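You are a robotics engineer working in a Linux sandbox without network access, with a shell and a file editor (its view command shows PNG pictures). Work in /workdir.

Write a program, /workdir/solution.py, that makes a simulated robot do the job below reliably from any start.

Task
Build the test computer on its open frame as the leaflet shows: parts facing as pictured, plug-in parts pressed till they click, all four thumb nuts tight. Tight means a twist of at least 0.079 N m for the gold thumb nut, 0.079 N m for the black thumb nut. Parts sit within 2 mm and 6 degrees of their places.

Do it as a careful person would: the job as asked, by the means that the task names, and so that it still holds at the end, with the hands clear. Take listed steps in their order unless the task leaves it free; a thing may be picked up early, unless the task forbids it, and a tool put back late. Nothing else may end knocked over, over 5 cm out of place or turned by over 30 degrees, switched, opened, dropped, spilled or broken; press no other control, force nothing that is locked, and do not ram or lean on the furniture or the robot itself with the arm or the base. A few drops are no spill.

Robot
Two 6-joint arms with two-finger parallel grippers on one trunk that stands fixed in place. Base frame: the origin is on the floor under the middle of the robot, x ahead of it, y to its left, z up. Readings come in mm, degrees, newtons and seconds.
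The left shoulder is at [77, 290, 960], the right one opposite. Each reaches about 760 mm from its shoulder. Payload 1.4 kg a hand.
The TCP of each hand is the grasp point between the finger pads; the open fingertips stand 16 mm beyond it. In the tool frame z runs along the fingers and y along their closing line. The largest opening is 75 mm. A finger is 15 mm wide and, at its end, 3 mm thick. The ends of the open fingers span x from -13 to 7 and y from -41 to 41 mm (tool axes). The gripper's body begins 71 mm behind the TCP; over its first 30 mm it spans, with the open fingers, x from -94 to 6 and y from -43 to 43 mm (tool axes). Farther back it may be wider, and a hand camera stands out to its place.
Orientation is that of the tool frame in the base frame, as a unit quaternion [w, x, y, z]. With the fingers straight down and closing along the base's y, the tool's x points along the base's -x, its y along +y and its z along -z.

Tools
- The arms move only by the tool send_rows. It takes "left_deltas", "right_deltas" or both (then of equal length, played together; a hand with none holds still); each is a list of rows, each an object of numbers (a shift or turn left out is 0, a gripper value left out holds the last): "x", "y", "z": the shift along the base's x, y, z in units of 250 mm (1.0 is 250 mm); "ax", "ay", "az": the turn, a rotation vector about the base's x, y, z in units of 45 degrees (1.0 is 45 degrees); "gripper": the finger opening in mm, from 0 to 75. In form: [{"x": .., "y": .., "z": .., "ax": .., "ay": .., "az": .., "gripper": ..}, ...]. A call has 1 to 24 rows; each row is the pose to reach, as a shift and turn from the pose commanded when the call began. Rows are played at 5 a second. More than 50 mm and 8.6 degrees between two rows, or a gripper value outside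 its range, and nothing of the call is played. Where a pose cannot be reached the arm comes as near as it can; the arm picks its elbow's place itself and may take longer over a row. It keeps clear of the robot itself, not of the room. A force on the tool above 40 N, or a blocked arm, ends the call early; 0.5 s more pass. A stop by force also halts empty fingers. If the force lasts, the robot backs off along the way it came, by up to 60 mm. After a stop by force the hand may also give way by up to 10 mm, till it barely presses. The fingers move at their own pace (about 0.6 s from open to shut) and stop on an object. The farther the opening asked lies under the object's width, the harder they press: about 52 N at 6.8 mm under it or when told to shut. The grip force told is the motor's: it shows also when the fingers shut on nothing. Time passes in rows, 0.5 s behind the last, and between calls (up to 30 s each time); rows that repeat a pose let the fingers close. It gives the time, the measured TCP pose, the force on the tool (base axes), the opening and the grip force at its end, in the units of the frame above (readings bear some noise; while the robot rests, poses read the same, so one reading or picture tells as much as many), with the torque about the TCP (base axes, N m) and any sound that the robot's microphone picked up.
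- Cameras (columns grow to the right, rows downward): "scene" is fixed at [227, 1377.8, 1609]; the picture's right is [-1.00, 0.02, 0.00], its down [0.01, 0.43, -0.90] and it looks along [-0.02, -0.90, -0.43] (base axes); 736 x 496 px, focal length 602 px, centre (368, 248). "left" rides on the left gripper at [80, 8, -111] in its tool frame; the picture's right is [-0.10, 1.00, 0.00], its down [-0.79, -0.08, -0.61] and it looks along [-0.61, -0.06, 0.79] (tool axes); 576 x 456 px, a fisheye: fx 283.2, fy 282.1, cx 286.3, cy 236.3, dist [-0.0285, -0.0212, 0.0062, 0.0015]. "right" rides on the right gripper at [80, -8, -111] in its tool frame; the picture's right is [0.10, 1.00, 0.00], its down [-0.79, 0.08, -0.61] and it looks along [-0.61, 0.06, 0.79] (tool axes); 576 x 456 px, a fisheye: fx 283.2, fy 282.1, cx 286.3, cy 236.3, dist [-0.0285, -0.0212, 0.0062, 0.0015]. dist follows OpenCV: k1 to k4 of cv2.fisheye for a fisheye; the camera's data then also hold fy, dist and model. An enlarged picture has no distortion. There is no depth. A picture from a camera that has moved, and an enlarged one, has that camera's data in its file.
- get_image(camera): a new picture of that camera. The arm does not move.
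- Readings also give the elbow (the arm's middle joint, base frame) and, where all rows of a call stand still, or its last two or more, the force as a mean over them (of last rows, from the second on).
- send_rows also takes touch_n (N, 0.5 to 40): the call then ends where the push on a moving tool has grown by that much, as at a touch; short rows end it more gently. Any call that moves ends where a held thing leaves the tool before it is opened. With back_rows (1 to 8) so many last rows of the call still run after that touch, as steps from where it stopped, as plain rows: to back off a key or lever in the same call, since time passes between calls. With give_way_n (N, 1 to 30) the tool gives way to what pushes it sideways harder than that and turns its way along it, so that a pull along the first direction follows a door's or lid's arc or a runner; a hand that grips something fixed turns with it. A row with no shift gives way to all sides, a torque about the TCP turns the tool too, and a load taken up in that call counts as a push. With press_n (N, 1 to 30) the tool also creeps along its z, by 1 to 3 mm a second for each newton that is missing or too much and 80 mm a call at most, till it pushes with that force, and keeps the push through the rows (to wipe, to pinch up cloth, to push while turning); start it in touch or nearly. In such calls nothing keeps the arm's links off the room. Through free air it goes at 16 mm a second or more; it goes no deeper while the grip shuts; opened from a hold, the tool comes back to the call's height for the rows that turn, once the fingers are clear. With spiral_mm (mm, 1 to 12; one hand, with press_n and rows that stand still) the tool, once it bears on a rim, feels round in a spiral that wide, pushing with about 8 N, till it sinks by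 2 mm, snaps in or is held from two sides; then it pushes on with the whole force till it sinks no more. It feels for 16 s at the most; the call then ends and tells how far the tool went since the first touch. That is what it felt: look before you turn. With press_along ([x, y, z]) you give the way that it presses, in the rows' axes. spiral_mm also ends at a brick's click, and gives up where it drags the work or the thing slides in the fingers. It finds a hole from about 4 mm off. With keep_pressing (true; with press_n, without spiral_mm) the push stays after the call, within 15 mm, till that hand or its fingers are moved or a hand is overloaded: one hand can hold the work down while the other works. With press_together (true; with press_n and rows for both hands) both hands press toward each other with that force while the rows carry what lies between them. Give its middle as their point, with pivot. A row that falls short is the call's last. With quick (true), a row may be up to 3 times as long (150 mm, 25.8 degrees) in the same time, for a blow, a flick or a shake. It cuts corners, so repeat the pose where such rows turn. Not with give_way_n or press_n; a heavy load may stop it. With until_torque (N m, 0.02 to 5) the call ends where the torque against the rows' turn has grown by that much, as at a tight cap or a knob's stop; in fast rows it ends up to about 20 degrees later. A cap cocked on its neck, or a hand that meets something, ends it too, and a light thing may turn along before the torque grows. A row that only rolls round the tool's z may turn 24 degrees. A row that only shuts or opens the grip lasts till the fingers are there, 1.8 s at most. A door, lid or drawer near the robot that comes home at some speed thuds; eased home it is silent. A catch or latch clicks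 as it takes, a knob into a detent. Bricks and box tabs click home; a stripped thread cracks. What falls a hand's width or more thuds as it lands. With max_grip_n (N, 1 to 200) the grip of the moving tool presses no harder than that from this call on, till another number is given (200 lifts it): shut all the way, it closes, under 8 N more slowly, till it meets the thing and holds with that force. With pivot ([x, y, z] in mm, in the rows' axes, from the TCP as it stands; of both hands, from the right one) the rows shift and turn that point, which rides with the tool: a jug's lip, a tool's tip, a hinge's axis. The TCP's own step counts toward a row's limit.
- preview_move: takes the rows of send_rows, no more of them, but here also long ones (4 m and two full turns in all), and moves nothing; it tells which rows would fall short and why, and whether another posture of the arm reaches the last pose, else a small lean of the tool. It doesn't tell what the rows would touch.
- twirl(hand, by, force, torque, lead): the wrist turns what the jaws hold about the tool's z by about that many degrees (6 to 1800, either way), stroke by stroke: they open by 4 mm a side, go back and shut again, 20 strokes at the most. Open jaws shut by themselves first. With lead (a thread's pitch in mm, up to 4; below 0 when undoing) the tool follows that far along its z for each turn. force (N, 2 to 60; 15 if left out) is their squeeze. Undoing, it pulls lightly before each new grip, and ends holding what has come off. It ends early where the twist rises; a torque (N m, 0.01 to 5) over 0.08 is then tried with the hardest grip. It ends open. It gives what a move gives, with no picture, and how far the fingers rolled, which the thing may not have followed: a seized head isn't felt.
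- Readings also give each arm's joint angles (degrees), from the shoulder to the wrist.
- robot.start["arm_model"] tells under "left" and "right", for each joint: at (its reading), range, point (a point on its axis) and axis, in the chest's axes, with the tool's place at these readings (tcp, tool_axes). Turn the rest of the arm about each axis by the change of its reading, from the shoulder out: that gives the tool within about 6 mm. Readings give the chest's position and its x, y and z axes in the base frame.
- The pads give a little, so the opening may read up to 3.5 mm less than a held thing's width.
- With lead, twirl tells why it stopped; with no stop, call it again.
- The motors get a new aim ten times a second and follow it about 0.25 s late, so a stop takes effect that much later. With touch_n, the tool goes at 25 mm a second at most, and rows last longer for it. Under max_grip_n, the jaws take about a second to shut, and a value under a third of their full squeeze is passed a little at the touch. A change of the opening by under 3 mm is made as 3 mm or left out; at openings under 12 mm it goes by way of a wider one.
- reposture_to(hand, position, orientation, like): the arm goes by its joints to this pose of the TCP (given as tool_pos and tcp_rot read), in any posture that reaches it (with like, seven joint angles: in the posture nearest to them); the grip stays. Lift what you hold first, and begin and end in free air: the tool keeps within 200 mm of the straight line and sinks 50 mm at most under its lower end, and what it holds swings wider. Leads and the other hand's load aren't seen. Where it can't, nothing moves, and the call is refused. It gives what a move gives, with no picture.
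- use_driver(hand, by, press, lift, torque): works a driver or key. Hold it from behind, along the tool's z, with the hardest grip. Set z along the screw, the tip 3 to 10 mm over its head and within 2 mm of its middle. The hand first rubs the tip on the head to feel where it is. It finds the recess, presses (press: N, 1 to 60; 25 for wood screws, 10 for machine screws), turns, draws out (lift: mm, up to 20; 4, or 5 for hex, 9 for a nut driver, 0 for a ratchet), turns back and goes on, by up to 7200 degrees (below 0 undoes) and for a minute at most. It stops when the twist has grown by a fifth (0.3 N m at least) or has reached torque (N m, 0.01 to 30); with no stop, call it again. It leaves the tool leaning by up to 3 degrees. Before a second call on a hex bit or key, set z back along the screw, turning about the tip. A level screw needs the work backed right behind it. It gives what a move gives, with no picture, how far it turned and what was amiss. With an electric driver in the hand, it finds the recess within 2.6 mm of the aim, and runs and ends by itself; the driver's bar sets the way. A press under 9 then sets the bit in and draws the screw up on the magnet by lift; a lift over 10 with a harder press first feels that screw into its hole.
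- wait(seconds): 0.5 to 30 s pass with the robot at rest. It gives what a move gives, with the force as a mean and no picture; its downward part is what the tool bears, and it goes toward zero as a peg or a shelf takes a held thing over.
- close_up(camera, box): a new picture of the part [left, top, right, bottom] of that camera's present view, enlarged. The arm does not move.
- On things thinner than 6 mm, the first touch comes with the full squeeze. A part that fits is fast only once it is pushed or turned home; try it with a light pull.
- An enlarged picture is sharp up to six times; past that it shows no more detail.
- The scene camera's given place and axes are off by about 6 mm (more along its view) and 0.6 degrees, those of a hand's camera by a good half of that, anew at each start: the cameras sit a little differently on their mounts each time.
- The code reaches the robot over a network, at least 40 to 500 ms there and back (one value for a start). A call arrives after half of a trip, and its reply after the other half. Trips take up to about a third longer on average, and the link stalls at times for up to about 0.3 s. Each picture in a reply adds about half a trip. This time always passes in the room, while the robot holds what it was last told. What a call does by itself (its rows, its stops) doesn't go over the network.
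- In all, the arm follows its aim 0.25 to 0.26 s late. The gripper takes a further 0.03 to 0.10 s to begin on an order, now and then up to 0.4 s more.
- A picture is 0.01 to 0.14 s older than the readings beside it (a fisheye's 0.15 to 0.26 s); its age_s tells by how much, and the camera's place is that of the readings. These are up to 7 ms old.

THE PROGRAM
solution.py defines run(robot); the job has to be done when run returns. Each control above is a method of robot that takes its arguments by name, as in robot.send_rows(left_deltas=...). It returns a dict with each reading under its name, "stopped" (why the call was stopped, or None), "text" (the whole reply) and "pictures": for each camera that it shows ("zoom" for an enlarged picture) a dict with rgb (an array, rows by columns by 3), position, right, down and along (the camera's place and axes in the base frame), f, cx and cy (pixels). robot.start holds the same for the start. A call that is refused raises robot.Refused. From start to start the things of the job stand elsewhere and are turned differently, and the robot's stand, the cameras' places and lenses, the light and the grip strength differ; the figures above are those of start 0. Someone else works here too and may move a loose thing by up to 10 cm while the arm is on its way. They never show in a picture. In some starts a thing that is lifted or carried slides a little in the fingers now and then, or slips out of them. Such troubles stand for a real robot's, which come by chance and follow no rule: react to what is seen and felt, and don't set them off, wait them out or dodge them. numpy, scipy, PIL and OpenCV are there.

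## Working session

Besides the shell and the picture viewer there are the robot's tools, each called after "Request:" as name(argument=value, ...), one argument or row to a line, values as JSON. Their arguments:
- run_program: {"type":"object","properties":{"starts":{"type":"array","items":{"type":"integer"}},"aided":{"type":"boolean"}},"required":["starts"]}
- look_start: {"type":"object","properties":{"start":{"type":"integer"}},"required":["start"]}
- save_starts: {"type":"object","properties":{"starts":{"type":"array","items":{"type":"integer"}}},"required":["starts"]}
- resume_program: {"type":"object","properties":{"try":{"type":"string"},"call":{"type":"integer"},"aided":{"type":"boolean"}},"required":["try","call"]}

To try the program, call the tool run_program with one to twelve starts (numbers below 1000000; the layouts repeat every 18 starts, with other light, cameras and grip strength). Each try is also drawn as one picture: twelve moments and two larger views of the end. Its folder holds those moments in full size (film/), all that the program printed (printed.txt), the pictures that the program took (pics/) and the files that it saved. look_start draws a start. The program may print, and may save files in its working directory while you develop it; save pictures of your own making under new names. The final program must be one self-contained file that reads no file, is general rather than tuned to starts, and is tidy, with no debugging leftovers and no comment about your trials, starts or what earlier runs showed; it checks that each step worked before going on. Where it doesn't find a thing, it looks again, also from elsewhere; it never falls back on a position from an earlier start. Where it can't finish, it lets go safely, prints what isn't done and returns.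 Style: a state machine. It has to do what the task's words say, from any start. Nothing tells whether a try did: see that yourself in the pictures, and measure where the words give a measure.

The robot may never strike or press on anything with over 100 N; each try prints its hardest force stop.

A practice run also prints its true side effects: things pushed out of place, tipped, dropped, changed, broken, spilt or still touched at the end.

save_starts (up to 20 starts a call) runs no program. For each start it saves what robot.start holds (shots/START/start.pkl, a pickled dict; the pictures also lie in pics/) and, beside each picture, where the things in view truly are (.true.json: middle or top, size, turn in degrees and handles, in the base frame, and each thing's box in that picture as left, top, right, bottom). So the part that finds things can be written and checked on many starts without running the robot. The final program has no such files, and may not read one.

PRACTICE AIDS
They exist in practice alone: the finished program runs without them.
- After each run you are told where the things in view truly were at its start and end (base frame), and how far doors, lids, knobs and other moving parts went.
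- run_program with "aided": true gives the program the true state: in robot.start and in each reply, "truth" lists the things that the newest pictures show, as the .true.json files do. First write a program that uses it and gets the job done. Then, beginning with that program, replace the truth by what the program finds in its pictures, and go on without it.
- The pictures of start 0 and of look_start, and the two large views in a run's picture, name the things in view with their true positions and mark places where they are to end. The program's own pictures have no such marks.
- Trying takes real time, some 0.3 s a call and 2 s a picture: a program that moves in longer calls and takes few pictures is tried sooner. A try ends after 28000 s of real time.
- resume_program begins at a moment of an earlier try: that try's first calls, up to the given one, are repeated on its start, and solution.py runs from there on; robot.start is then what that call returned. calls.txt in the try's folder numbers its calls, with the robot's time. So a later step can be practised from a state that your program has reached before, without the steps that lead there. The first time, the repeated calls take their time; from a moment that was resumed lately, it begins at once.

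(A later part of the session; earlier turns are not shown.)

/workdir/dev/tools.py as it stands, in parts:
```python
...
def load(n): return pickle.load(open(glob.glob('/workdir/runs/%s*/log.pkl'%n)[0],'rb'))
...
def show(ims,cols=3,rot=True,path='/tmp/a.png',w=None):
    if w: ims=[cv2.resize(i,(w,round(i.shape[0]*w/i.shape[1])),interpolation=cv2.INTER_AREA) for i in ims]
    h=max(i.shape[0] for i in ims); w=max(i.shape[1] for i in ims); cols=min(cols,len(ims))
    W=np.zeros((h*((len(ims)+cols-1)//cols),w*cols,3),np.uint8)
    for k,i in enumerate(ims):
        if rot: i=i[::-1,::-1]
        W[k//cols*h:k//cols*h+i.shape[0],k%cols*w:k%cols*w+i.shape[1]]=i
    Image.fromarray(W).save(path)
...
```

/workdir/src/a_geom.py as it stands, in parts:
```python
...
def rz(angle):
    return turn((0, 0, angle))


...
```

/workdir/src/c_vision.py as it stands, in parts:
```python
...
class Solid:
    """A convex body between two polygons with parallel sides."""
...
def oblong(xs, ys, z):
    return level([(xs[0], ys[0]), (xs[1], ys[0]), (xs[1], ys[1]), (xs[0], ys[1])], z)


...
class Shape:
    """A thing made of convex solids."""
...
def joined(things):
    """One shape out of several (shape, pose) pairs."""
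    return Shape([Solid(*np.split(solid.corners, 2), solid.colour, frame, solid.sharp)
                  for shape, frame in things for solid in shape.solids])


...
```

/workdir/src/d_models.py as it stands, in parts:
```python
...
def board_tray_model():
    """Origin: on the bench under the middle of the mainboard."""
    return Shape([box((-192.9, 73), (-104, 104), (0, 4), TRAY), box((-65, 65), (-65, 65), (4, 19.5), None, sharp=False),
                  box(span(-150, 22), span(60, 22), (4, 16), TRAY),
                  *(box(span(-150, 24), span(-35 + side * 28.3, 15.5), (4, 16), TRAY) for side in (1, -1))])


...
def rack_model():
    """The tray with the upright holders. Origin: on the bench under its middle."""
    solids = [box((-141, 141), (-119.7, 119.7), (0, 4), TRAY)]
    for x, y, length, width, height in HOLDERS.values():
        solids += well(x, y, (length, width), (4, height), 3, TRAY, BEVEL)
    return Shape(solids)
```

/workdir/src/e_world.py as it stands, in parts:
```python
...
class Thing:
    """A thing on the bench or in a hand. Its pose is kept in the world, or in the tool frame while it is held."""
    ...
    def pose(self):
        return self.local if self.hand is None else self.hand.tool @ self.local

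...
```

```bash
cd /workdir && cat dev/raw.py dev/tools.py dev/layouts.py lib.py m.py tab.py dev/x4.py; cat solution.py | tail -60; ls runs; ls runs/020_start0 runs/020_start0/film | head -40
```

```text
import pickle, time
class RawArm:
    def __init__(s,robot,side):
        s.robot=robot; s.side=side; s.c=Chain(side); s.take(robot.start)
        s.aim=s.c.joints(pose(s.T[:3,3],hand_axes())); s.log=[]
    def take(s,r):
        s.r=r; w=r[s.side+'_tcp_rot']
        s.T=pose(r[s.side+'_tool_pos'],Rotation.from_quat(list(w[1:])+[w[0]]).as_matrix())
        s.q=s.c.joints(s.T)
    def go(s,q,grip=None,nmin=1,**kw):
        q0=s.aim.copy(); n=nmin
        while True:
            f=np.linspace(0,1,n+1); f=f*f*(3-2*f)
            P=[s.c.tool(q0+(q-q0)*x) for x in f]
            g=np.array([gap(a,b) for a,b in zip(P,P[1:])]).max(0)
            if g[0]<46 and g[1]<8: break
            n+=1
        for i in range(0,n,24):
            B=P[i]; rows=[dict(zip(('x','y','z','ax','ay','az'),map(float,np.r_[(T[:3,3]-B[:3,3])/250,turn_of(T[:3,:3]@B[:3,:3].T)/45]))) for T in P[i+1:i+25]]
            if grip is not None: rows[0]['gripper']=grip
            s.take(s.robot.send_rows(**{s.side+'_deltas':rows},**kw))
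            if s.r['stopped'] or 'out of reach' in s.r['text']: print('!!',s.r['stopped'],[l for l in s.r['text'].split('\n') if 'reach' in l])
        s.aim=q.copy(); s.log.append((q.copy(),s.q.copy(),n,s.r[s.side+'_ft_force']))
def fish(pic,P):
    v=np.atleast_2d(P)-pic['position']; c=v@np.array([pic['right'],pic['down'],pic['along']]).T
    r=np.hypot(c[:,0],c[:,1]); th=np.arctan2(r,c[:,2]); k=pic['dist']
    d=th*(1+k[0]*th**2+k[1]*th**4+k[2]*th**6+k[3]*th**8)
    return np.c_[pic['cx']+pic['f']*d*c[:,0]/r,pic['cy']+pic['fy']*d*c[:,1]/r]
def view_pose(side,target,dist,yaw,pitch,roll=0,off=22):
    R=hand_axes(yaw,pitch,roll)
    cam=np.array([80,8 if side=='left' else -8,-111.])
    d=np.array([-np.sin(np.radians(off)),0,np.cos(np.radians(off))])
    return pose(np.array(target)-R@(cam+d*dist),R)
LOG=[]
def shoot(A,tag,target=None,half=None):
    robot=A.robot
    pic=robot.get_image(camera=A.side)['pictures'][A.side]
    e=dict(tag=tag,side=A.side,pic=pic,read={k:v for k,v in A.r.items() if k.startswith(A.side)},zoom=[],q=A.q.copy(),aim=A.aim.copy(),T=A.T.copy(),n=len(A.log))
    if target is not None:
        for t in np.atleast_2d(target):
            u,v=fish(pic,t)[0]; h=half*283/np.linalg.norm(t-pic['position'])
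            b=[max(0,u-h),max(0,v-h),min(576,u+h),min(456,v+h)]
            try: e['zoom'].append(robot.close_up(camera=A.side,box=[float(x) for x in b])['pictures']['zoom'])
            except robot.Refused as x: print(x)
    LOG.append(e)
def visit(A,tag,target,dist,yaw,pitch,roll=0,half=60,zooms=None,zmin=865):
    T=view_pose(A.side,target,dist,yaw,pitch,roll)
    if A.c.margin(T)<3 or T[2,3]<zmin: print('skip',tag,yaw,pitch,T[:3,3].round()); return
    A.go(A.c.joints(T)); shoot(A,tag,target if zooms is None else zooms,half)
import pickle,glob,os,sys
from PIL import Image
np.set_printoptions(linewidth=200,suppress=True,precision=2)
def load(n): return pickle.load(open(glob.glob('/workdir/runs/%s*/log.pkl'%n)[0],'rb'))
def draw(view,things,others=(),scale=1,img=None,most=2500):
    im=np.clip(view.rgb,0,255).astype(np.uint8) if img is None else img
    if scale!=1 and img is None: im=cv2.resize(im,None,fx=scale,fy=scale,interpolation=cv2.INTER_CUBIC)
    im=np.ascontiguousarray(im)
    for k,(sh,T) in enumerate(things):
        o=Outline(view,sh,T,[t for j,t in enumerate(things) if j!=k]+list(others),most)
        if not len(o.points): continue
        for p,w in zip((view.project(apply(T,o.points))+0.5)*scale-0.5,o.weight):
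            cv2.circle(im,(int(round(p[0]*8)),int(round(p[1]*8))),6,(255,0,255) if w==1 else (255,255,0) if w>.5 else (0,255,255),-1,cv2.LINE_AA,3)
    return im
def show(ims,cols=3,rot=True,path='/tmp/a.png',w=None):
    if w: ims=[cv2.resize(i,(w,round(i.shape[0]*w/i.shape[1])),interpolation=cv2.INTER_AREA) for i in ims]
    h=max(i.shape[0] for i in ims); w=max(i.shape[1] for i in ims); cols=min(cols,len(ims))
    W=np.zeros((h*((len(ims)+cols-1)//cols),w*cols,3),np.uint8)
    for k,i in enumerate(ims):
        if rot: i=i[::-1,::-1]
        W[k//cols*h:k//cols*h+i.shape[0],k%cols*w:k%cols*w+i.shape[1]]=i
    Image.fromarray(W).save(path)
def ortho(view,T,xs,ys,z,res,grid=10):
    """top view of plane z in frame T: up = +x, left = +y"""
    X,Y=np.meshgrid(np.arange(xs[1],xs[0],-res),np.arange(ys[1],ys[0],-res),indexing='ij')
    px=view.project(apply(T,np.stack([X,Y,np.full_like(X,z)],-1)))
    im=np.ascontiguousarray(np.clip(sample(view.rgb,px)*view.shows(px,0)[...,None],0,255).astype(np.uint8))
    if grid:
        for x in range(int(np.ceil(xs[0]/grid))*grid,int(xs[1])+1,grid):
            for y in range(int(np.ceil(ys[0]/grid))*grid,int(ys[1])+1,grid):
                cv2.circle(im,(int(round((ys[1]-y)/res)),int(round((xs[1]-x)/res))),1,(255,255,0),-1)
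            cv2.putText(im,str(x),(0,int((xs[1]-x)/res)+3),0,.35,(255,255,0))
        for y in range(int(np.ceil(ys[0]/grid))*grid,int(ys[1])+1,grid): cv2.putText(im,str(y),(int((ys[1]-y)/res)-8,10),0,.35,(255,255,0))
    return im
exec(open('lib.py').read())
import json
def truth(s):
    seen={}
    for c in ('scene','left','right'):
        for t in json.load(open(f'shots/{s}/pics/000_{c}.true.json'))['things']: seen[(t['name'],tuple(t['centre']))]=t
    return list(seen.values())
if __name__=='__main__':
  ims=[]
  for s in range(18):
    im=np.full((290,570,3),255,np.uint8); k=.46
    def px(p): return (int((610-p[1])*k),int((880-p[0])*k))
    def rect(c,yaw,a,b,col,th=1): cv2.polylines(im,[np.array([px(np.array(c[:2])+rz(yaw)[:2,:2]@np.array(p)) for p in ((a/2,b/2),(-a/2,b/2),(-a/2,-b/2),(a/2,-b/2))])],True,col,th)
    T=truth(s); B=[t for t in T if 'mainboard' in t['name']][0]['centre']
    for y in (300,-300): cv2.circle(im,px((60,y)),int(594*k),(210,210,210)); cv2.circle(im,px((60,y)),int(740*k),(210,210,255))
    cv2.line(im,px((B[0]-240,700)),px((B[0]-240,-700)),(0,0,0))
    rect((B[0]-60,B[1]),0,266,208,(150,150,150)); rect((B[0]-52,B[1]-535),0,282,240,(150,150,150))
    rect((B[0]-20,B[1]-568),0,70,7,(0,150,150))
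    for t in T:
        n=t['name']; c=t['centre']; a,b,h=t['size']
        col=(200,150,0) if 'gold' in n else (0,0,255) if 'sink' in n else (0,160,0) if 'button' in n else (255,0,0) if 'contact' in n else (255,100,0) if 'tower' in n else (200,0,200) if 'fan' in n else (0,0,0)
        if t['tilt']>60:
            rect(c,t['yaw'],a,h,col,2); cv2.line(im,px(c),px(np.array(c[:2])+rz(t['yaw'])[:2,:2]@(0,-h*.7)),col)
        else: rect(c,t['yaw'],a,b,col,2 if a<30 or 'fan' in n else 1)
        if 'test frame' in n: rect(np.array(c[:2])+rz(t['yaw']+90)[:2,:2]@(35,-101),t['yaw']+90,77,14,(255,100,0))
    cv2.putText(im,'%d  %d,%d'%(s,B[0],B[1]),(3,14),0,.5,(0,0,0)); im[-1]=0; im[:,-1]=0
    ims.append(im)
  show(ims,3,rot=False)
import glob
for f in sorted(glob.glob('/workdir/src/*.py'))+['/workdir/dev/tools.py','/workdir/dev/fitmodel.py']: exec(compile(open(f).read(),f,'exec'))

import os
if os.path.exists('/tmp/a.png'): os.remove('/tmp/a.png')
#!/usr/bin/env python3
"""m.py cols width [r] files... -> /tmp/a.png"""
import sys,os
from PIL import Image, ImageDraw
c,w=int(sys.argv[1]),int(sys.argv[2]); f=sys.argv[3:]; rot=f[0]=='r'
if rot: f=f[1:]
I=[Image.open(n).convert('RGB') for n in f]
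I=[i.resize((w,round(i.height*w/i.width)),Image.LANCZOS) for i in I]
h=max(i.height for i in I); W=Image.new('RGB',(c*w,h*((len(I)+c-1)//c)))
for k,i in enumerate(I):
    if rot: i=i.rotate(180)
    ImageDraw.Draw(i).text((3,2),os.path.basename(f[k])[:-4],fill=(255,255,0))
    W.paste(i,((k%c)*w,(k//c)*h))
W.save(os.environ.get('O','/tmp/a.png'))
import json,glob,pickle,sys
for s in map(int,sys.argv[1:]):
    d=pickle.load(open(f'shots/{s}/start.pkl','rb'))
    print('==',s,'scene',d['pictures']['scene']['position'],d['pictures']['scene']['f'],'L',d['left_tool_pos'],'R',d['right_tool_pos'],'chest',d['chest position'], d['chest axes'][0])
    seen={}
    for c in ('scene','left','right'):
        for t in json.load(open(f'shots/{s}/pics/000_{c}.true.json'))['things']:
            seen[(t['name'],tuple(t['centre']))]=t
    for k,t in sorted(seen.items()):
        print('  %-22s'%t['name'],t['centre'],t['size'],t['yaw'],t['tilt'],t['foot_top_z'],{a:b for a,b in t.items() if a not in('name','centre','size','yaw','tilt','foot_top_z','box')} or '')

def run(robot):
    arms=[RawArm(robot,'left'),RawArm(robot,'right')]
    for A in arms: A.aim=A.q.copy()
    P=[((400,430,1000),10,5),((540,380,1060),-10,32),((520,130,1060),-25,32),((400,150,1000),-20,5)]
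    for A in arms:
        for k,(p,yaw,pitch) in enumerate(P):
            m=A.c.mirror; T=pose((p[0],p[1]*m,p[2]),hand_axes(yaw*m,pitch))
            if k==0 and A is arms[0]:
                B=arms[1]; B.go(B.c.joints(pose((p[0],-p[1],p[2]),hand_axes(-yaw,pitch))))
            A.go(A.c.joints(T)); shoot(A,'s%d'%k)
            if k==0: LOG[-1]['zoom'].append(robot.close_up(camera=A.side,box=[190,150,390,350])['pictures']['zoom'])
        p,yaw,pitch=P[0]
        if A is arms[0]: A.go(A.c.joints(pose(p,hand_axes(yaw,pitch))))
    pickle.dump((robot.start,LOG),open('log.pkl','wb'))
        s.aim=s.c.joints(pose(s.T[:3,3],hand_axes())); s.log=[]
    def take(s,r):
        s.r=r; w=r[s.side+'_tcp_rot']
        s.T=pose(r[s.side+'_tool_pos'],Rotation.from_quat(list(w[1:])+[w[0]]).as_matrix())
        s.q=s.c.joints(s.T)
    def go(s,q,grip=None,nmin=1,**kw):
        q0=s.aim.copy(); n=nmin
        while True:
            f=np.linspace(0,1,n+1); f=f*f*(3-2*f)
            P=[s.c.tool(q0+(q-q0)*x) for x in f]
            g=np.array([gap(a,b) for a,b in zip(P,P[1:])]).max(0)
            if g[0]<46 and g[1]<8: break
            n+=1
        for i in range(0,n,24):
            B=P[i]; rows=[dict(zip(('x','y','z','ax','ay','az'),map(float,np.r_[(T[:3,3]-B[:3,3])/250,turn_of(T[:3,:3]@B[:3,:3].T)/45]))) for T in P[i+1:i+25]]
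            if grip is not None: rows[0]['gripper']=grip
            s.take(s.robot.send_rows(**{s.side+'_deltas':rows},**kw))
            if s.r['stopped'] or 'out of reach' in s.r['text']: print('!!',s.r['stopped'],[l for l in s.r['text'].split('\n') if 'reach' in l])
        s.aim=q.copy(); s.log.append((q.copy(),s.q.copy(),n,s.r[s.side+'_ft_force']))
def fish(pic,P):
    v=np.atleast_2d(P)-pic['position']; c=v@np.array([pic['right'],pic['down'],pic['along']]).T
    r=np.hypot(c[:,0],c[:,1]); th=np.arctan2(r,c[:,2]); k=pic['dist']
    d=th*(1+k[0]*th**2+k[1]*th**4+k[2]*th**6+k[3]*th**8)
    return np.c_[pic['cx']+pic['f']*d*c[:,0]/r,pic['cy']+pic['fy']*d*c[:,1]/r]
def view_pose(side,target,dist,yaw,pitch,roll=0,off=22):
    R=hand_axes(yaw,pitch,roll)
    cam=np.array([80,8 if side=='left' else -8,-111.])
    d=np.array([-np.sin(np.radians(off)),0,np.cos(np.radians(off))])
    return pose(np.array(target)-R@(cam+d*dist),R)
LOG=[]
def shoot(A,tag,target=None,half=None):
    robot=A.robot
    pic=robot.get_image(camera=A.side)['pictures'][A.side]
    e=dict(tag=tag,side=A.side,pic=pic,read={k:v for k,v in A.r.items() if k.startswith(A.side)},zoom=[],q=A.q.copy(),aim=A.aim.copy(),T=A.T.copy(),n=len(A.log))
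    if target is not None:
        for t in np.atleast_2d(target):
            u,v=fish(pic,t)[0]; h=half*283/np.linalg.norm(t-pic['position'])
            b=[max(0,u-h),max(0,v-h),min(576,u+h),min(456,v+h)]
            try: e['zoom'].append(robot.close_up(camera=A.side,box=[float(x) for x in b])['pictures']['zoom'])
            except robot.Refused as x: print(x)
    LOG.append(e)
def visit(A,tag,target,dist,yaw,pitch,roll=0,half=60,zooms=None,zmin=865):
    T=view_pose(A.side,target,dist,yaw,pitch,roll)
    if A.c.margin(T)<3 or T[2,3]<zmin: print('skip',tag,yaw,pitch,T[:3,3].round()); return
    A.go(A.c.joints(T)); shoot(A,tag,target if zooms is None else zooms,half)

def run(robot):
    arms=[RawArm(robot,'left'),RawArm(robot,'right')]
    for A in arms: A.aim=A.q.copy()
    P=[((400,430,1000),10,5),((540,380,1060),-10,32),((520,130,1060),-25,32),((400,150,1000),-20,5)]
    for A in arms:
        for k,(p,yaw,pitch) in enumerate(P):
            m=A.c.mirror; T=pose((p[0],p[1]*m,p[2]),hand_axes(yaw*m,pitch))
            if k==0 and A is arms[0]:
                B=arms[1]; B.go(B.c.joints(pose((p[0],-p[1],p[2]),hand_axes(-yaw,pitch))))
            A.go(A.c.joints(T)); shoot(A,'s%d'%k)
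            if k==0: LOG[-1]['zoom'].append(robot.close_up(camera=A.side,box=[190,150,390,350])['pictures']['zoom'])
        p,yaw,pitch=P[0]
        if A is arms[0]: A.go(A.c.joints(pose(p,hand_axes(yaw,pitch))))
    pickle.dump((robot.start,LOG),open('log.pkl','wb'))
002_start1
003_start0
004_start0
005_start0
006_start0
007_start0
008_start0
009_start0
010_start0
011_start0
012_start15
013_start0
013_start15
014_start10
015_start10
016_start10
017_start0
018_start0
019_start0
020_start0
020_start1
020_start2
020_start3
020_start4
020_start5
020_start6
020_start7
020_start8
021_start11
021_start14
021_start15
021_start16
021_start17
021_start9
runs/020_start0:
calls.txt
film
film.png
log.pkl
pics
printed.txt
solution.py

runs/020_start0/film:
00_0s.png
01_0s.png
02_6s.png
03_6s.png
04_6s.png
05_12s.png
06_12s.png
07_18s.png
08_18s.png
09_18s.png
10_23s.png
11_23s.png
```

View /workdir/start0/pics/000_scene.png

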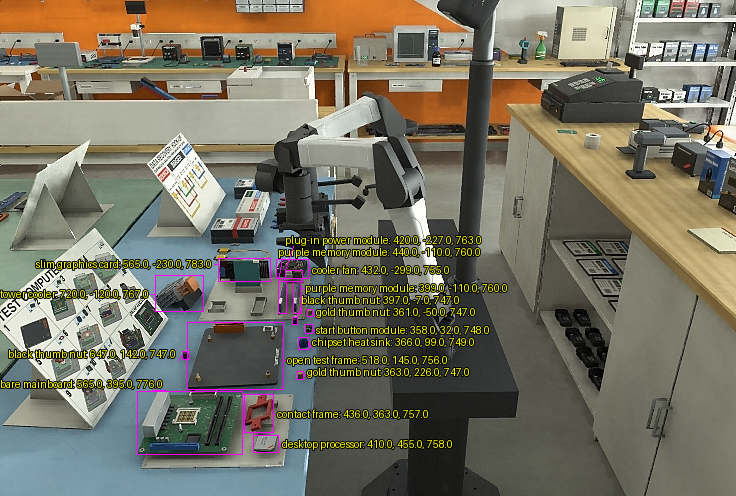

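```bash
cd /workdir && cat dev/x3.py dev/x2.py; python3 tab.py 0 9; cat shots/0/pics/*scene*.true.json | head -c 2500
```

```text
def pr(r,s='left'):
    print(r['stopped'],r['t'],r[s+'_tool_pos'],r[s+'_tcp_rot'],r[s+'_ft_force'],r[s+'_moment'],r[s+'_gripper_width'],r[s+'_joint angles'],[l for l in r['text'].split('\n') if 'sound' in l or 'heard' in l or 'micro' in l])
def run(robot):
    np.set_printoptions(precision=2,suppress=True,linewidth=200)
    A=RawArm(robot,'left'); R=RawArm(robot,'right')
    A.aim=A.q.copy(); R.aim=R.q.copy()
    R.go(R.c.joints(pose((350,-50,900),hand_axes(60,30))))
    T=pose((435,239,800),hand_axes())
    A.go(A.c.joints(raised(T,60)),grip=50); A.go(A.c.joints(T)); robot.get_image(camera='left')
    T=raised(T,-33); A.go(A.c.joints(T)); pr(A.r); A.go(A.aim,grip=0,nmin=5); pr(A.r); robot.get_image(camera='left')
    for k in range(12):
        T=shifted(T,(-15,0,0)); A.go(A.c.joints(T),nmin=4); pr(A.r); print('   lag',A.aim-A.q)
        if A.T[0,3]<360: break
    robot.get_image(camera='left')
    A.go(A.q.copy(),nmin=4); pr(A.r); T=A.T.copy()
    for k in range(4):
        T=raised(T,15); A.go(A.c.joints(T),nmin=4); pr(A.r); print('   lag',A.aim-A.q)
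    T=raised(T,-60); A.go(A.c.joints(T),nmin=8); A.go(A.aim,grip=50,nmin=5);  A.go(A.c.joints(raised(T,100)))
    T=pose((512,390,820),hand_axes(90)); A.go(A.c.joints(raised(T,40)),grip=55); A.go(A.c.joints(T)); robot.get_image(camera='left')
    r=robot.send_rows(left_deltas=[{'z':-(i+1)*4/250} for i in range(20)],touch_n=3); A.take(r); pr(r)
    r=robot.send_rows(left_deltas=[{'gripper':0}]*5); pr(r); robot.get_image(camera='left')
    for k in range(3):
        r=robot.send_rows(left_deltas=[{'z':(i+1)*4/250} for i in range(5)]); pr(r)
    pr(robot.wait(seconds=1)); robot.get_image(camera='left'); robot.get_image(camera='right');  robot.get_image(camera='scene')
    r=robot.send_rows(left_deltas=[{'z':-(i+1)*4/250} for i in range(15)]); pr(r)
    r=robot.send_rows(left_deltas=[{'gripper':50}]*5); pr(r)
    r=robot.send_rows(left_deltas=[{'z':(i+1)*10/250} for i in range(8)]); pr(r)

def play(robot,arms,paths,**kw):
    args={}
    for A,path in zip(arms,paths):
        B=A.c.tool(A.aim)
        args[A.side+'_deltas']=[dict(zip(('x','y','z','ax','ay','az'),map(float,np.r_[(T[:3,3]-B[:3,3])/250,turn_of(T[:3,:3]@B[:3,:3].T)/45]))) for T in map(A.c.tool,path)]
    r=robot.send_rows(**args,**kw)
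    if r['stopped']: print('!!',r['stopped'])
    for A,path in zip(arms,paths): A.take(r); A.aim=np.array(path[-1])
    return r
def pr(r):
    print('---',r['stopped'],'|'.join(l for l in r['text'].split('\n') if not l.startswith(('right','chest','left_elbow','left joints','left_joint'))))
def run(robot):
    np.set_printoptions(precision=2,suppress=True,linewidth=200)
    rng=np.random.default_rng(0)
    arms=[RawArm(robot,'left'),RawArm(robot,'right')]
    A=arms[0]
    T=pose((340,120,800),hand_axes()); A.go(A.c.joints(raised(T,80)),grip=0)
    r=robot.reposture_to(hand='left',position=[330,150,830],orientation=[0,0,1,0]); A.take(r); pr(r); print(A.q-A.c.joints(pose((330,150,830),hand_axes())))
    r=robot.send_rows(left_deltas=[{'z':-(i+1)*5/250} for i in range(20)],touch_n=8); pr(r)
    r=robot.send_rows(left_deltas=[{'z':0}]*3); pr(r)
    r=robot.send_rows(left_deltas=[{'z':0}]*10,press_n=10); pr(r)
    r=robot.send_rows(left_deltas=[{'z':0}]*3); pr(r)
    r=robot.send_rows(left_deltas=[{'z':(i+1)*5/250} for i in range(8)]); pr(r)
    try: print(robot.preview_move(left_deltas=[{'x':0.01}])['text'])
    except Exception as e: print(e)
    for k in range(3):
        r=robot.send_rows(left_deltas=[{'z':-(i+1)*2/250} for i in range(24)],touch_n=5); pr(r)
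        r=robot.send_rows(left_deltas=[{'z':(i+1)*5/250} for i in range(4)]); pr(r)
    import os
    print(os.getcwd(),os.path.exists('/workdir/NOTES.md'),os.cpu_count())
== 0 scene [ 227.  1377.8 1609. ] 602.2 L [307.8, 126.9, 1010.4] R [306.7, -132.1, 959.7] chest [0.0, -0.0, 960.0] [1.0, -0.0002, 0.0]
  bare mainboard         [565.0, 395.0, 776.0] [170.0, 170.0, 32.0] -90.0 0 [760.0, 792.0] 
  black thumb nut        [397.0, -7.0, 747.0] [14.0, 14.0, 15.0] 172.0 0 [740.0, 755.0] 
  black thumb nut        [647.0, 142.0, 747.0] [14.0, 14.0, 15.0] -165.0 0 [740.0, 755.0] 
  chipset heat sink      [366.0, 99.0, 749.0] [20.0, 20.0, 18.0] 111.0 0 [740.0, 758.0] 
  contact frame          [436.0, 363.0, 757.0] [102.0, 54.0, 7.0] -90.0 20 [744.0, 769.0] 
  cooler fan             [432.0, -299.0, 755.0] [80.0, 25.0, 80.0] -7.0 93 [740.0, 769.0] 
  desktop processor      [410.0, 455.0, 758.0] [40.0, 40.0, 5.0] -95.0 0 [756.0, 761.0] 
  gold thumb nut         [361.0, -50.0, 747.0] [14.0, 14.0, 15.0] 178.0 0 [740.0, 755.0] 
  gold thumb nut         [363.0, 226.0, 747.0] [14.0, 14.0, 15.0] -22.0 0 [740.0, 755.0] 
  open test frame        [518.0, 145.0, 756.0] [238.0, 198.0, 33.0] -87.0 0 [740.0, 773.0] 
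  plug-in power module   [420.0, -227.0, 763.0] [9.0, 50.0, 38.0] -90.0 0 [744.0, 782.0] 
  purple memory module   [399.0, -110.0, 760.0] [133.0, 7.0, 33.0] -90.0 3 [744.0, 777.0] 
  purple memory module   [440.0, -110.0, 760.0] [133.0, 7.0, 33.0] -90.0 3 [744.0, 777.0] 
  slim graphics card     [565.0, -230.0, 783.0] [19.0, 144.0, 78.0] -90.0 0 [744.0, 822.0] 
  start button module    [358.0, 32.0, 748.0] [16.0, 16.0, 21.0] 87.0 90 [740.0, 756.0] 
  tower cooler           [720.0, -120.0, 767.0] [87.0, 68.0, 106.0] 80.0 118 [712.0, 822.0] 
== 9 scene [ -699.  -2464.2  1491.1] 535.5 L [287.0, 422.6, 956.7] R [278.8, -183.8, 1022.8] chest [0.0, -0.1, 960.2] [1.0, -0.0002, 0.0]
  bare mainboard         [613.0, 293.0, 776.0] [170.0, 170.0, 32.0] -90.0 0 [760.0, 792.0] 
  black thumb nut        [402.0, -146.0, 747.0] [14.0, 14.0, 15.0] 163.0 0 [740.0, 755.0] 
  black thumb nut        [565.0, 429.0, 747.0] [14.0, 14.0, 15.0] 11.0 0 [740.0, 755.0] 
  chipset heat sink      [431.0, -5.0, 749.0] [20.0, 20.0, 18.0] -138.0 0 [740.0, 758.0] 
  contact frame          [477.0, 257.0, 759.0] [102.0, 54.0, 7.0] -90.0 0 [756.0, 763.0] 
  cooler fan             [712.0, -278.0, 756.0] [80.0, 25.0, 80.0] -9.0 89 [740.0, 772.0] 
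  desktop processor      [465.0, 355.0, 758.0] [40.0, 40.0, 5.0] -90.0 0 [756.0, 761.0] 
  gold thumb nut         [408.0, -77.0, 747.0] [14.0, 14.0, 15.0] -28.0 0 [740.0, 755.0] 
  gold thumb nut         [412.0, 437.0, 747.0] [14.0, 14.0, 15.0] -103.0 0 [740.0, 755.0] 
  open test frame        [605.0, 68.0, 756.0] [238.0, 198.0, 33.0] -170.0 0 [740.0, 773.0] 
  plug-in power module   [470.0, -327.0, 763.0] [9.0, 50.0, 38.0] -90.0 0 [744.0, 782.0] 
  purple memory module   [449.0, -210.0, 760.0] [133.0, 7.0, 33.0] -90.0 3 [744.0, 777.0] 
  purple memory module   [490.0, -210.0, 760.0] [133.0, 7.0, 33.0] -90.0 3 [744.0, 777.0] 
  slim graphics card     [615.0, -330.0, 783.0] [19.0, 144.0, 78.0] -90.0 0 [744.0, 822.0] 
  start button module    [423.0, 52.0, 748.0] [16.0, 16.0, 21.0] 74.0 90 [740.0, 756.0] 
  tower cooler           [705.0, -130.0, 770.0] [87.0, 68.0, 106.0] 50.0 121 [713.0, 826.0] 
{"time_s": 0.0, "things": [{"name": "open test frame", "centre": [518.0, 145.0, 756.0], "size": [238.0, 198.0, 33.0], "yaw": -87.0, "tilt": 0, "foot_top_z": [740.0, 773.0], "box": [187, 322, 283, 389]}, {"name": "bare mainboard", "centre": [565.0, 395.0, 776.0], "size": [170.0, 170.0, 32.0], "yaw": -90.0, "tilt": 0, "foot_top_z": [760.0, 792.0], "box": [137, 391, 242, 454]}, {"name": "desktop processor", "centre": [410.0, 455.0, 758.0], "size": [40.0, 40.0, 5.0], "yaw": -95.0, "tilt": 0, "foot_top_z": [756.0, 761.0], "box": [253, 435, 278, 452]}, {"name": "contact frame", "centre": [436.0, 363.0, 757.0], "size": [102.0, 54.0, 7.0], "yaw": -90.0, "tilt": 20, "foot_top_z": [744.0, 769.0], "box": [244, 394, 273, 432]}, {"name": "gold thumb nut", "centre": [363.0, 226.0, 747.0], "size": [14.0, 14.0, 15.0], "yaw": -22.0, "tilt": 0, "foot_top_z": [740.0, 755.0], "box": [297, 371, 303, 379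]}, {"name": "black thumb nut", "centre": [397.0, -7.0, 747.0], "size": [14.0, 14.0, 15.0], "yaw": 172.0, "tilt": 0, "foot_top_z": [740.0, 755.0], "box": [292, 317, 297, 324]}, {"name": "purple memory module", "centre": [399.0, -110.0, 760.0], "size": [133.0, 7.0, 33.0], "yaw": -90.0, "tilt": 3, "foot_top_z": [744.0, 777.0], "box": [293, 281, 301, 313]}, {"name": "gold thumb nut", "centre": [361.0, -50.0, 747.0], "size": [14.0, 14.0, 15.0], "yaw": 178.0, "tilt": 0, "foot_top_z": [740.0, 755.0], "box": [307, 309, 312, 316]}, {"name": "black thumb nut", "centre": [647.0, 142.0, 747.0], "size": [14.0, 14.0, 15.0], "yaw": -165.0, "tilt": 0, "foot_top_z": [740.0, 755.0], "box": [182, 351, 189, 359]}, {"name": "purple memory module", "centre": [440.0, -110.0, 760.0], "size": [133.0, 7.0, 33.0], "yaw": -90.0, "tilt": 3, "foot_top_z": [744.0, 777.0], "box": [278, 281, 286, 313]}, {"name": "chipset heat sink", "centre": [366.0, 99.0, 749.0], "size": [20.0, 20.0, 18.0], "yaw": 111.0, "tilt": 0, "foot_top_z": [740.0, 758.0], "box": [298, 337, 308, 349]}, {"name": "start button module", "centre": [358.0, 32.0, 748.0], "size": [16.0, 16.0, 21.0], "yaw": 87.0, "tilt": 90, "foot_top_z": [740.0, 756.0], "box": [305, 324, 312, 333]}, {"name": "plug-in power module", "centre": [420.0, -227.0, 763.0], "size": [9.0, 50.0, 38.0], "yaw": -90.0, "tilt": 0, "foot_top_z": [744.0, 782.0], "box": [285, 270, 302, 281]}, {"name": "tower cooler", "centre": [720.0, -120.0, 767.0], "size": [87.0, 68.0, 106.0], "yaw": 80.0, "tilt": 118, "foot_top_z": [712.0, 822.0], "box": [155, 275, 203, 311]}, {"name": "coole
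```

```bash
cd /workdir && cat > /tmp/t.py <<'E'
exec(open('lib.py').read())
st,L=load('020_start0')
show([e['pic']['rgb'] for e in L],4,w=480)
E
python3 /tmp/t.py && cp /tmp/a.png /tmp/b.png && python3 dev/layouts.py
```

```text
(no output)
```

View /tmp/b.png

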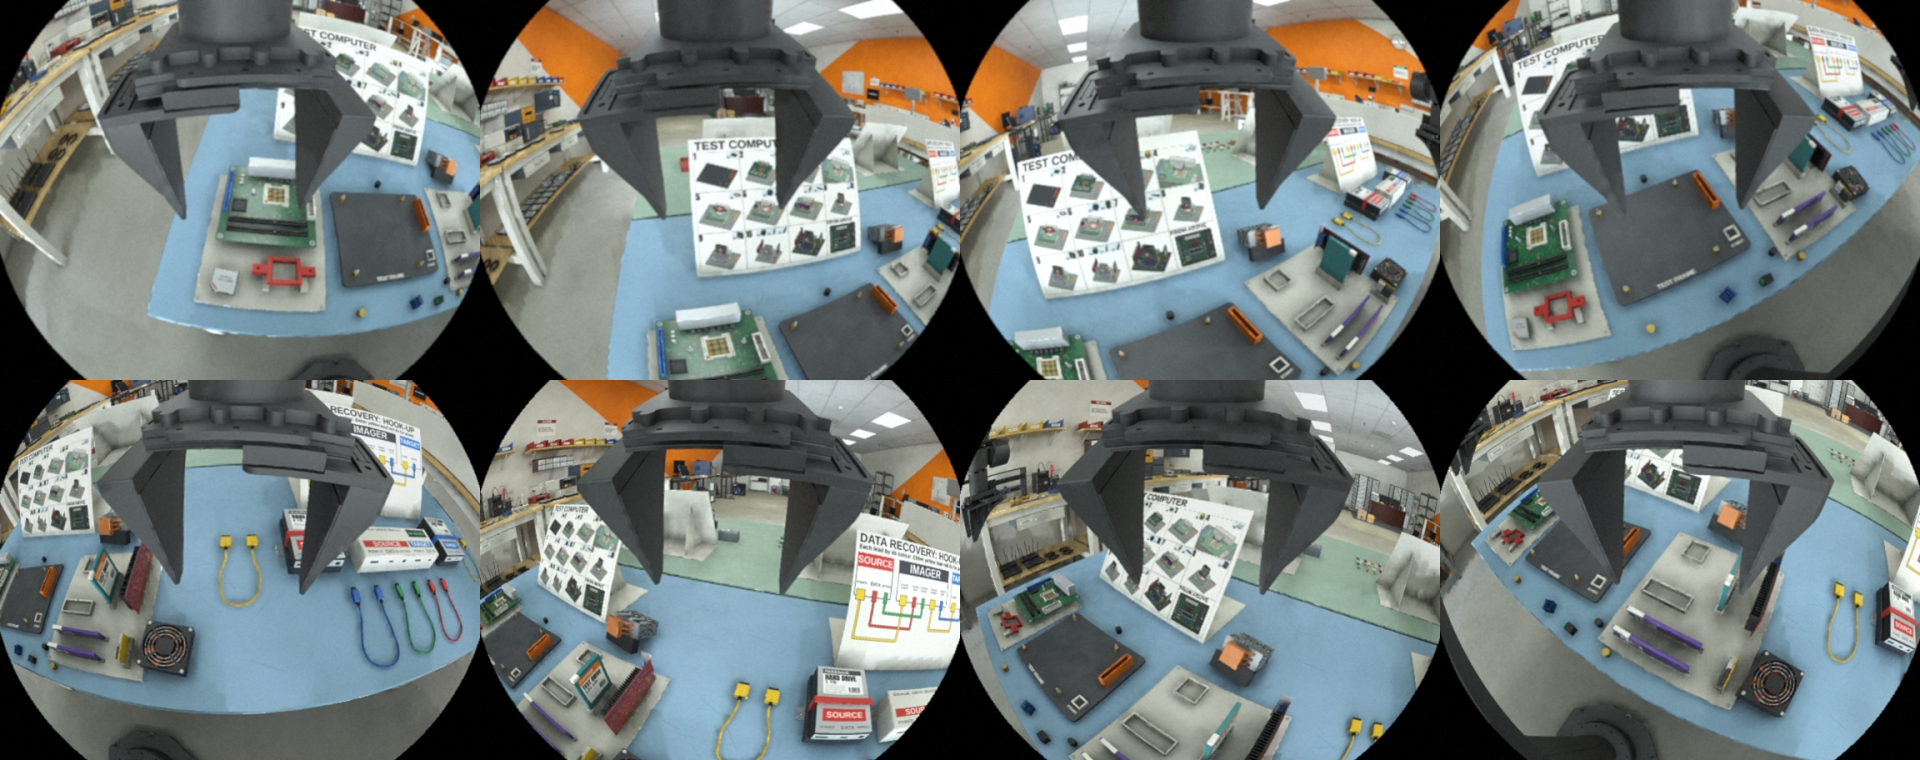

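View /tmp/a.png

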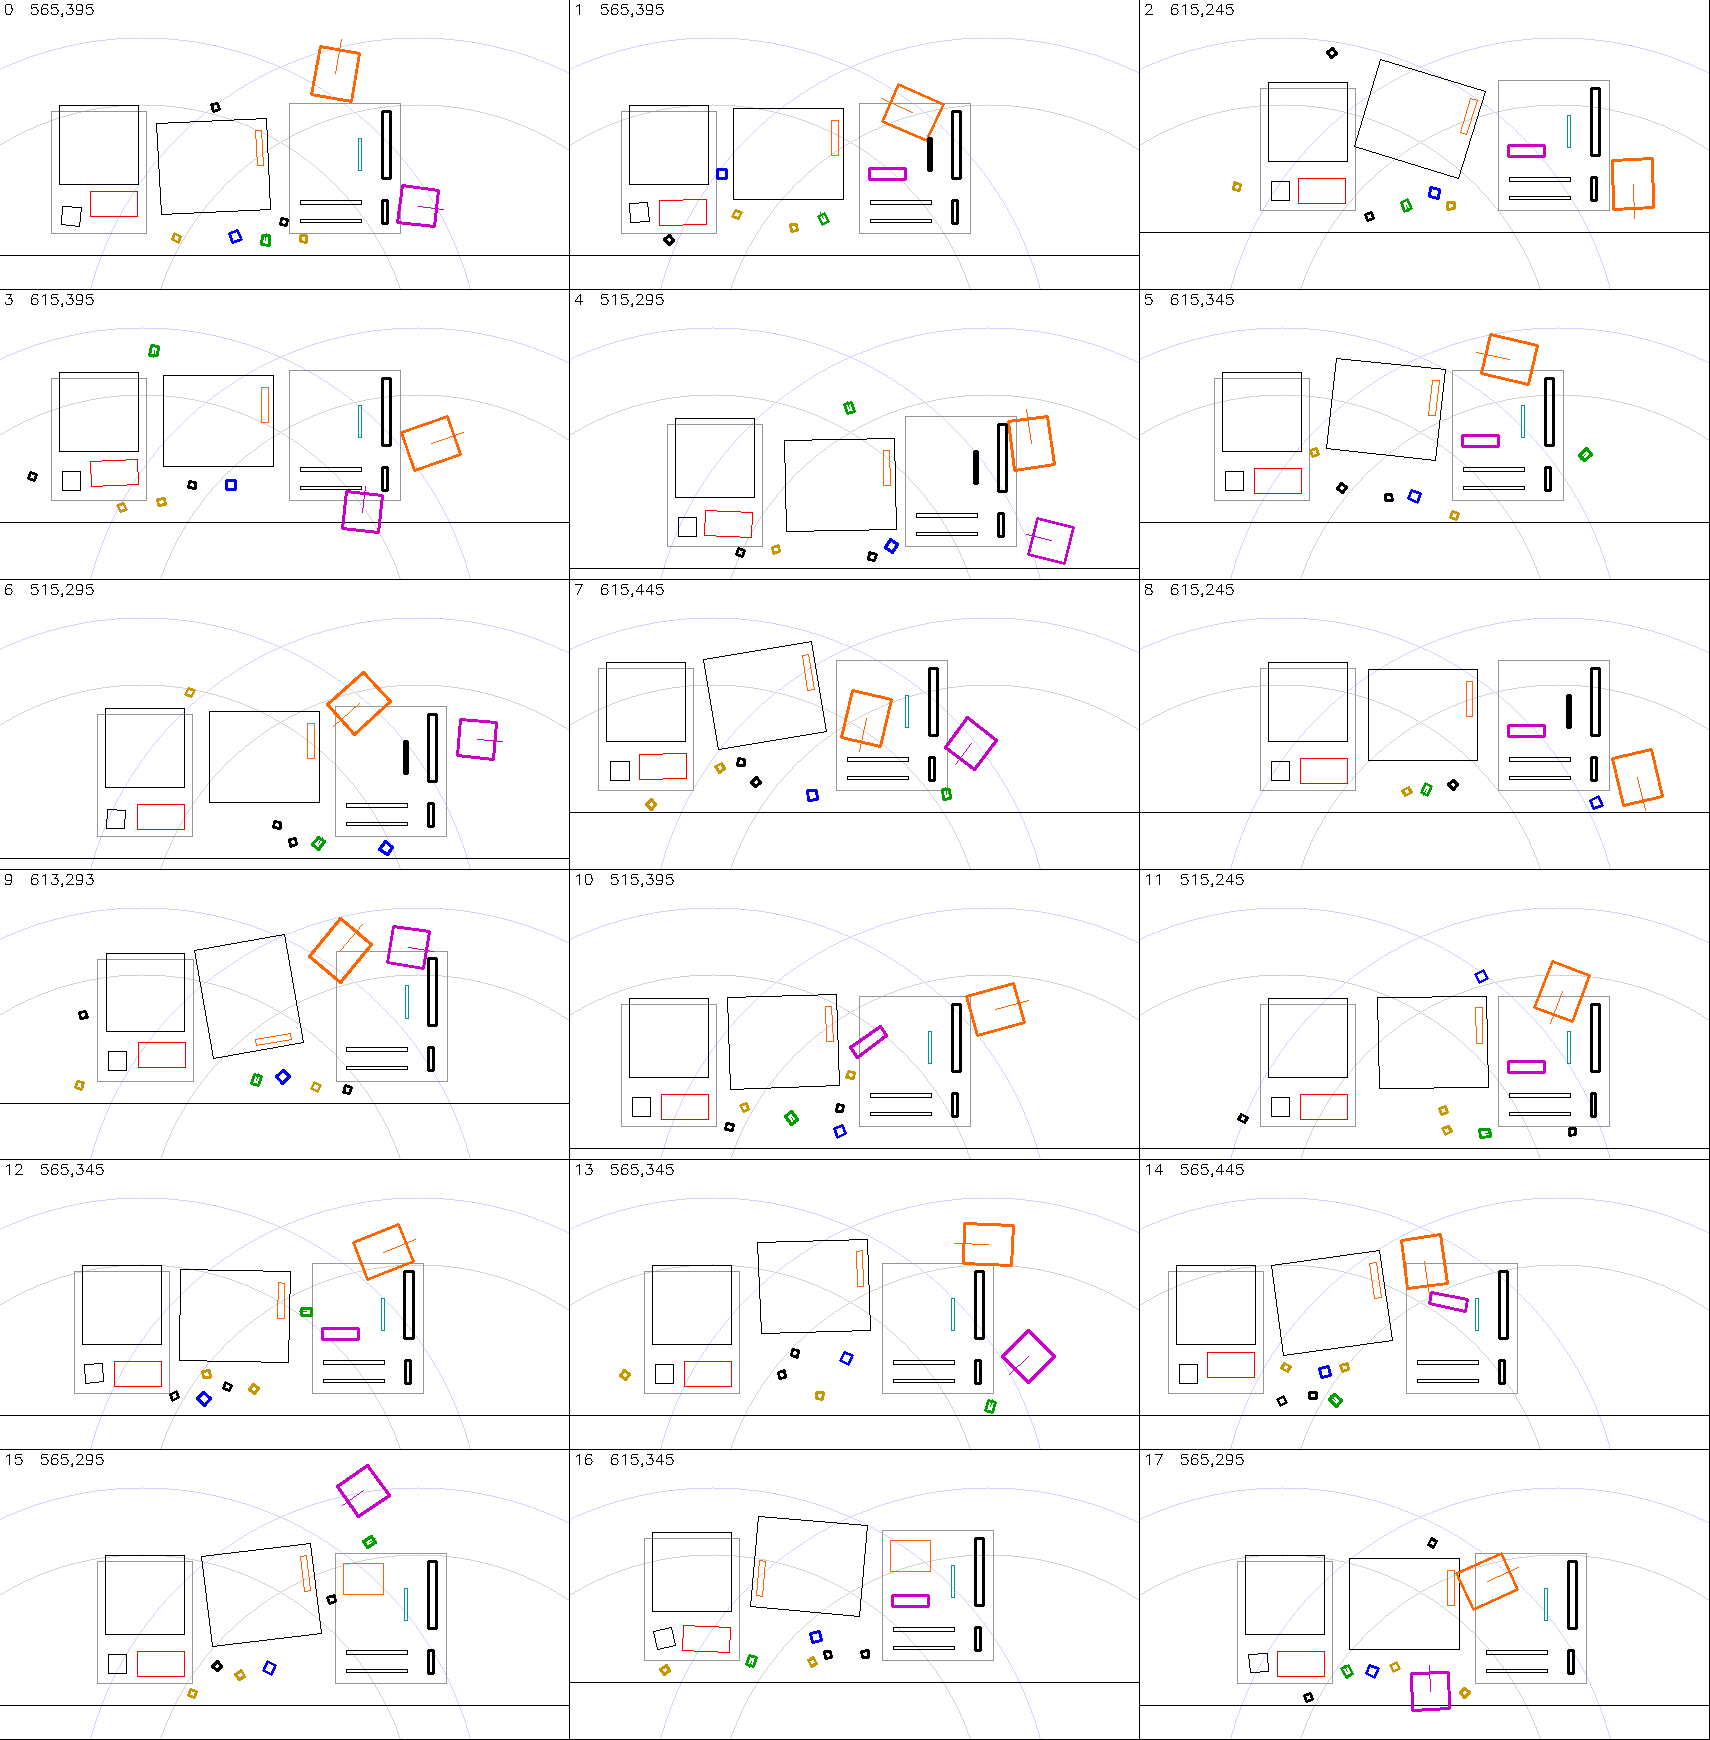

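```bash
cd /workdir
cat >> src/d_models.py <<'E'


MAT, BENCH_TOP = (110, 138, 152), 740.0
BENCH_X, BENCH_Y, RACK_AT = (-240.0, 560.0), (-780.0, 175.0), (-51.9, -535.0, 0.0)


def bench_model():
    """The mat with both trays, the leaflet's stand and a keep-out block over other people's things."""
    front, left = BENCH_X[0], BENCH_Y[1]
    leaflet = pose((284, -221, 0), rz(-5))
    stand = Solid(oblong((-122, 95), (-205, 205), 0), oblong((60, 95), (-205, 205), 270), None, leaflet, sharp=False)
    mat = [box((front, 330), (-1000, left), (-30, 0), MAT), box((front, BENCH_X[1]), (-1600, left), (-30, -0.01), MAT, sharp=False),
           box((front, BENCH_X[1]), (-1600, BENCH_Y[0]), (0, 5), None, sharp=False),
           box((front, BENCH_X[1]), (-1600, BENCH_Y[0] - 100), (0, 90), None, sharp=False)]
    return joined([(Shape([*mat, stand]), pose()), (board_tray_model(), pose()), (rack_model(), pose(RACK_AT))])
E
grep -h -i -o '"name": "[^"]*leaflet[^}]*' shots/*/pics/*.true.json | sort | uniq | head; grep -h -o '"name": "[^"]*"' shots/*/pics/*.true.json | sort | uniq -c; python3 - <<'E'
exec(open('/workdir/lib.py').read())
st,L=load('020_start0')
print({k:v for k,v in L[0]['pic'].items() if k!='rgb'}); print({k:v for k,v in L[0]['zoom'][0].items() if k!='rgb'}); print(L[0]['read'])
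print([k for k in st]); print(st['text'][:1500])
E
```

```text
     54 "name": "bare mainboard"
    102 "name": "black thumb nut"
     54 "name": "chipset heat sink"
     54 "name": "contact frame"
     54 "name": "cooler fan"
     54 "name": "desktop processor"
     99 "name": "gold thumb nut"
     54 "name": "open test frame"
     54 "name": "plug-in power module"
    108 "name": "purple memory module"
     54 "name": "slim graphics card"
     54 "name": "start button module"
     12 "name": "test drive"
     54 "name": "tower cooler"
{'position': array([ 308.7,  420.7, 1105.3]), 'right': array([-0.08,  1.  ,  0.02]), 'down': array([0.74, 0.05, 0.68]), 'along': array([ 0.67,  0.06, -0.74]), 'f': 283.2, 'cx': 286.3, 'cy': 236.3, 'fy': 282.1, 'dist': array([-0.03, -0.02,  0.01,  0.  ]), 'model': 'fisheye', 'age_s': 0.23}
{'position': array([ 308.7,  420.7, 1105.3]), 'right': array([-0.08,  1.  ,  0.02]), 'down': array([0.74, 0.05, 0.68]), 'along': array([ 0.67,  0.06, -0.74]), 'f': 726.7, 'cx': 276.1, 'cy': 244.3, 'age_s': 0.236}
{'left_tool_pos': [398.1, 428.4, 1001.0], 'left_tcp_rot': [0.042, -0.086, 0.995, 0.007], 'left_ft_force': [-2.2, 0.1, -1.0], 'left_moment': [0.01, 0.03, 0.03], 'left_gripper_width': 75.0, 'left_gripper_force': 0.0, 'left_joint angles': [-19.8, 26.3, 0.0, 66.6, 82.3, 89.5, -9.9], 'left_elbow': [189.0, 346.1, 1197.0], "left joints allow a turn about the tool's z of": [110.0, -130.0]}
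['stopped', 'text', 't', 'left_tool_pos', 'left_tcp_rot', 'left_ft_force', 'left_moment', 'left_gripper_width', 'left_gripper_force', 'left_joint angles', 'left_elbow', 'right_tool_pos', 'right_tcp_rot', 'right_ft_force', 'right_moment', 'right_gripper_width', 'right_gripper_force', 'right_joint angles', 'right_elbow', 'chest position', 'chest axes', 'pictures', 'arm_model']
t: 0.0
left_tool_pos: [307.8, 126.9, 1010.4]
left_tcp_rot: [0.0, 0.001, 1.0, -0.006]
left_ft_force: [0.1, -0.2, 0.1]
left_moment: [-0.01, 0.0, -0.01]
left_gripper_width: 75.0
left_gripper_force: 0.0
left_joint angles: [30.4, 14.9, 0.0, 80.7, 84.0, 89.4, 30.3]
left_elbow: [136.0, 255.1, 1214.9]
right_tool_pos: [306.7, -132.1, 959.7]
right_tcp_rot: [0.003, 0.001, 1.0, 0.007]
right_ft_force: [0.3, 0.3, 0.2]
right_moment: [-0.02, -0.01, 0.0]
right_gripper_width: 75.0
right_gripper_force: 0.1
right_joint angles: [29.8, 13.3, 0.0, 94.2, 71.7, 89.5, 29.8]
right_elbow: [130.0, -260.1, 1217.2]
chest position: [0.0, -0.0, 960.0]
chest axes: [[1.0, -0.0002, 0.0], [0.0002, 1.0, 0.0], [0.0, 0.0, 1.0]]
```

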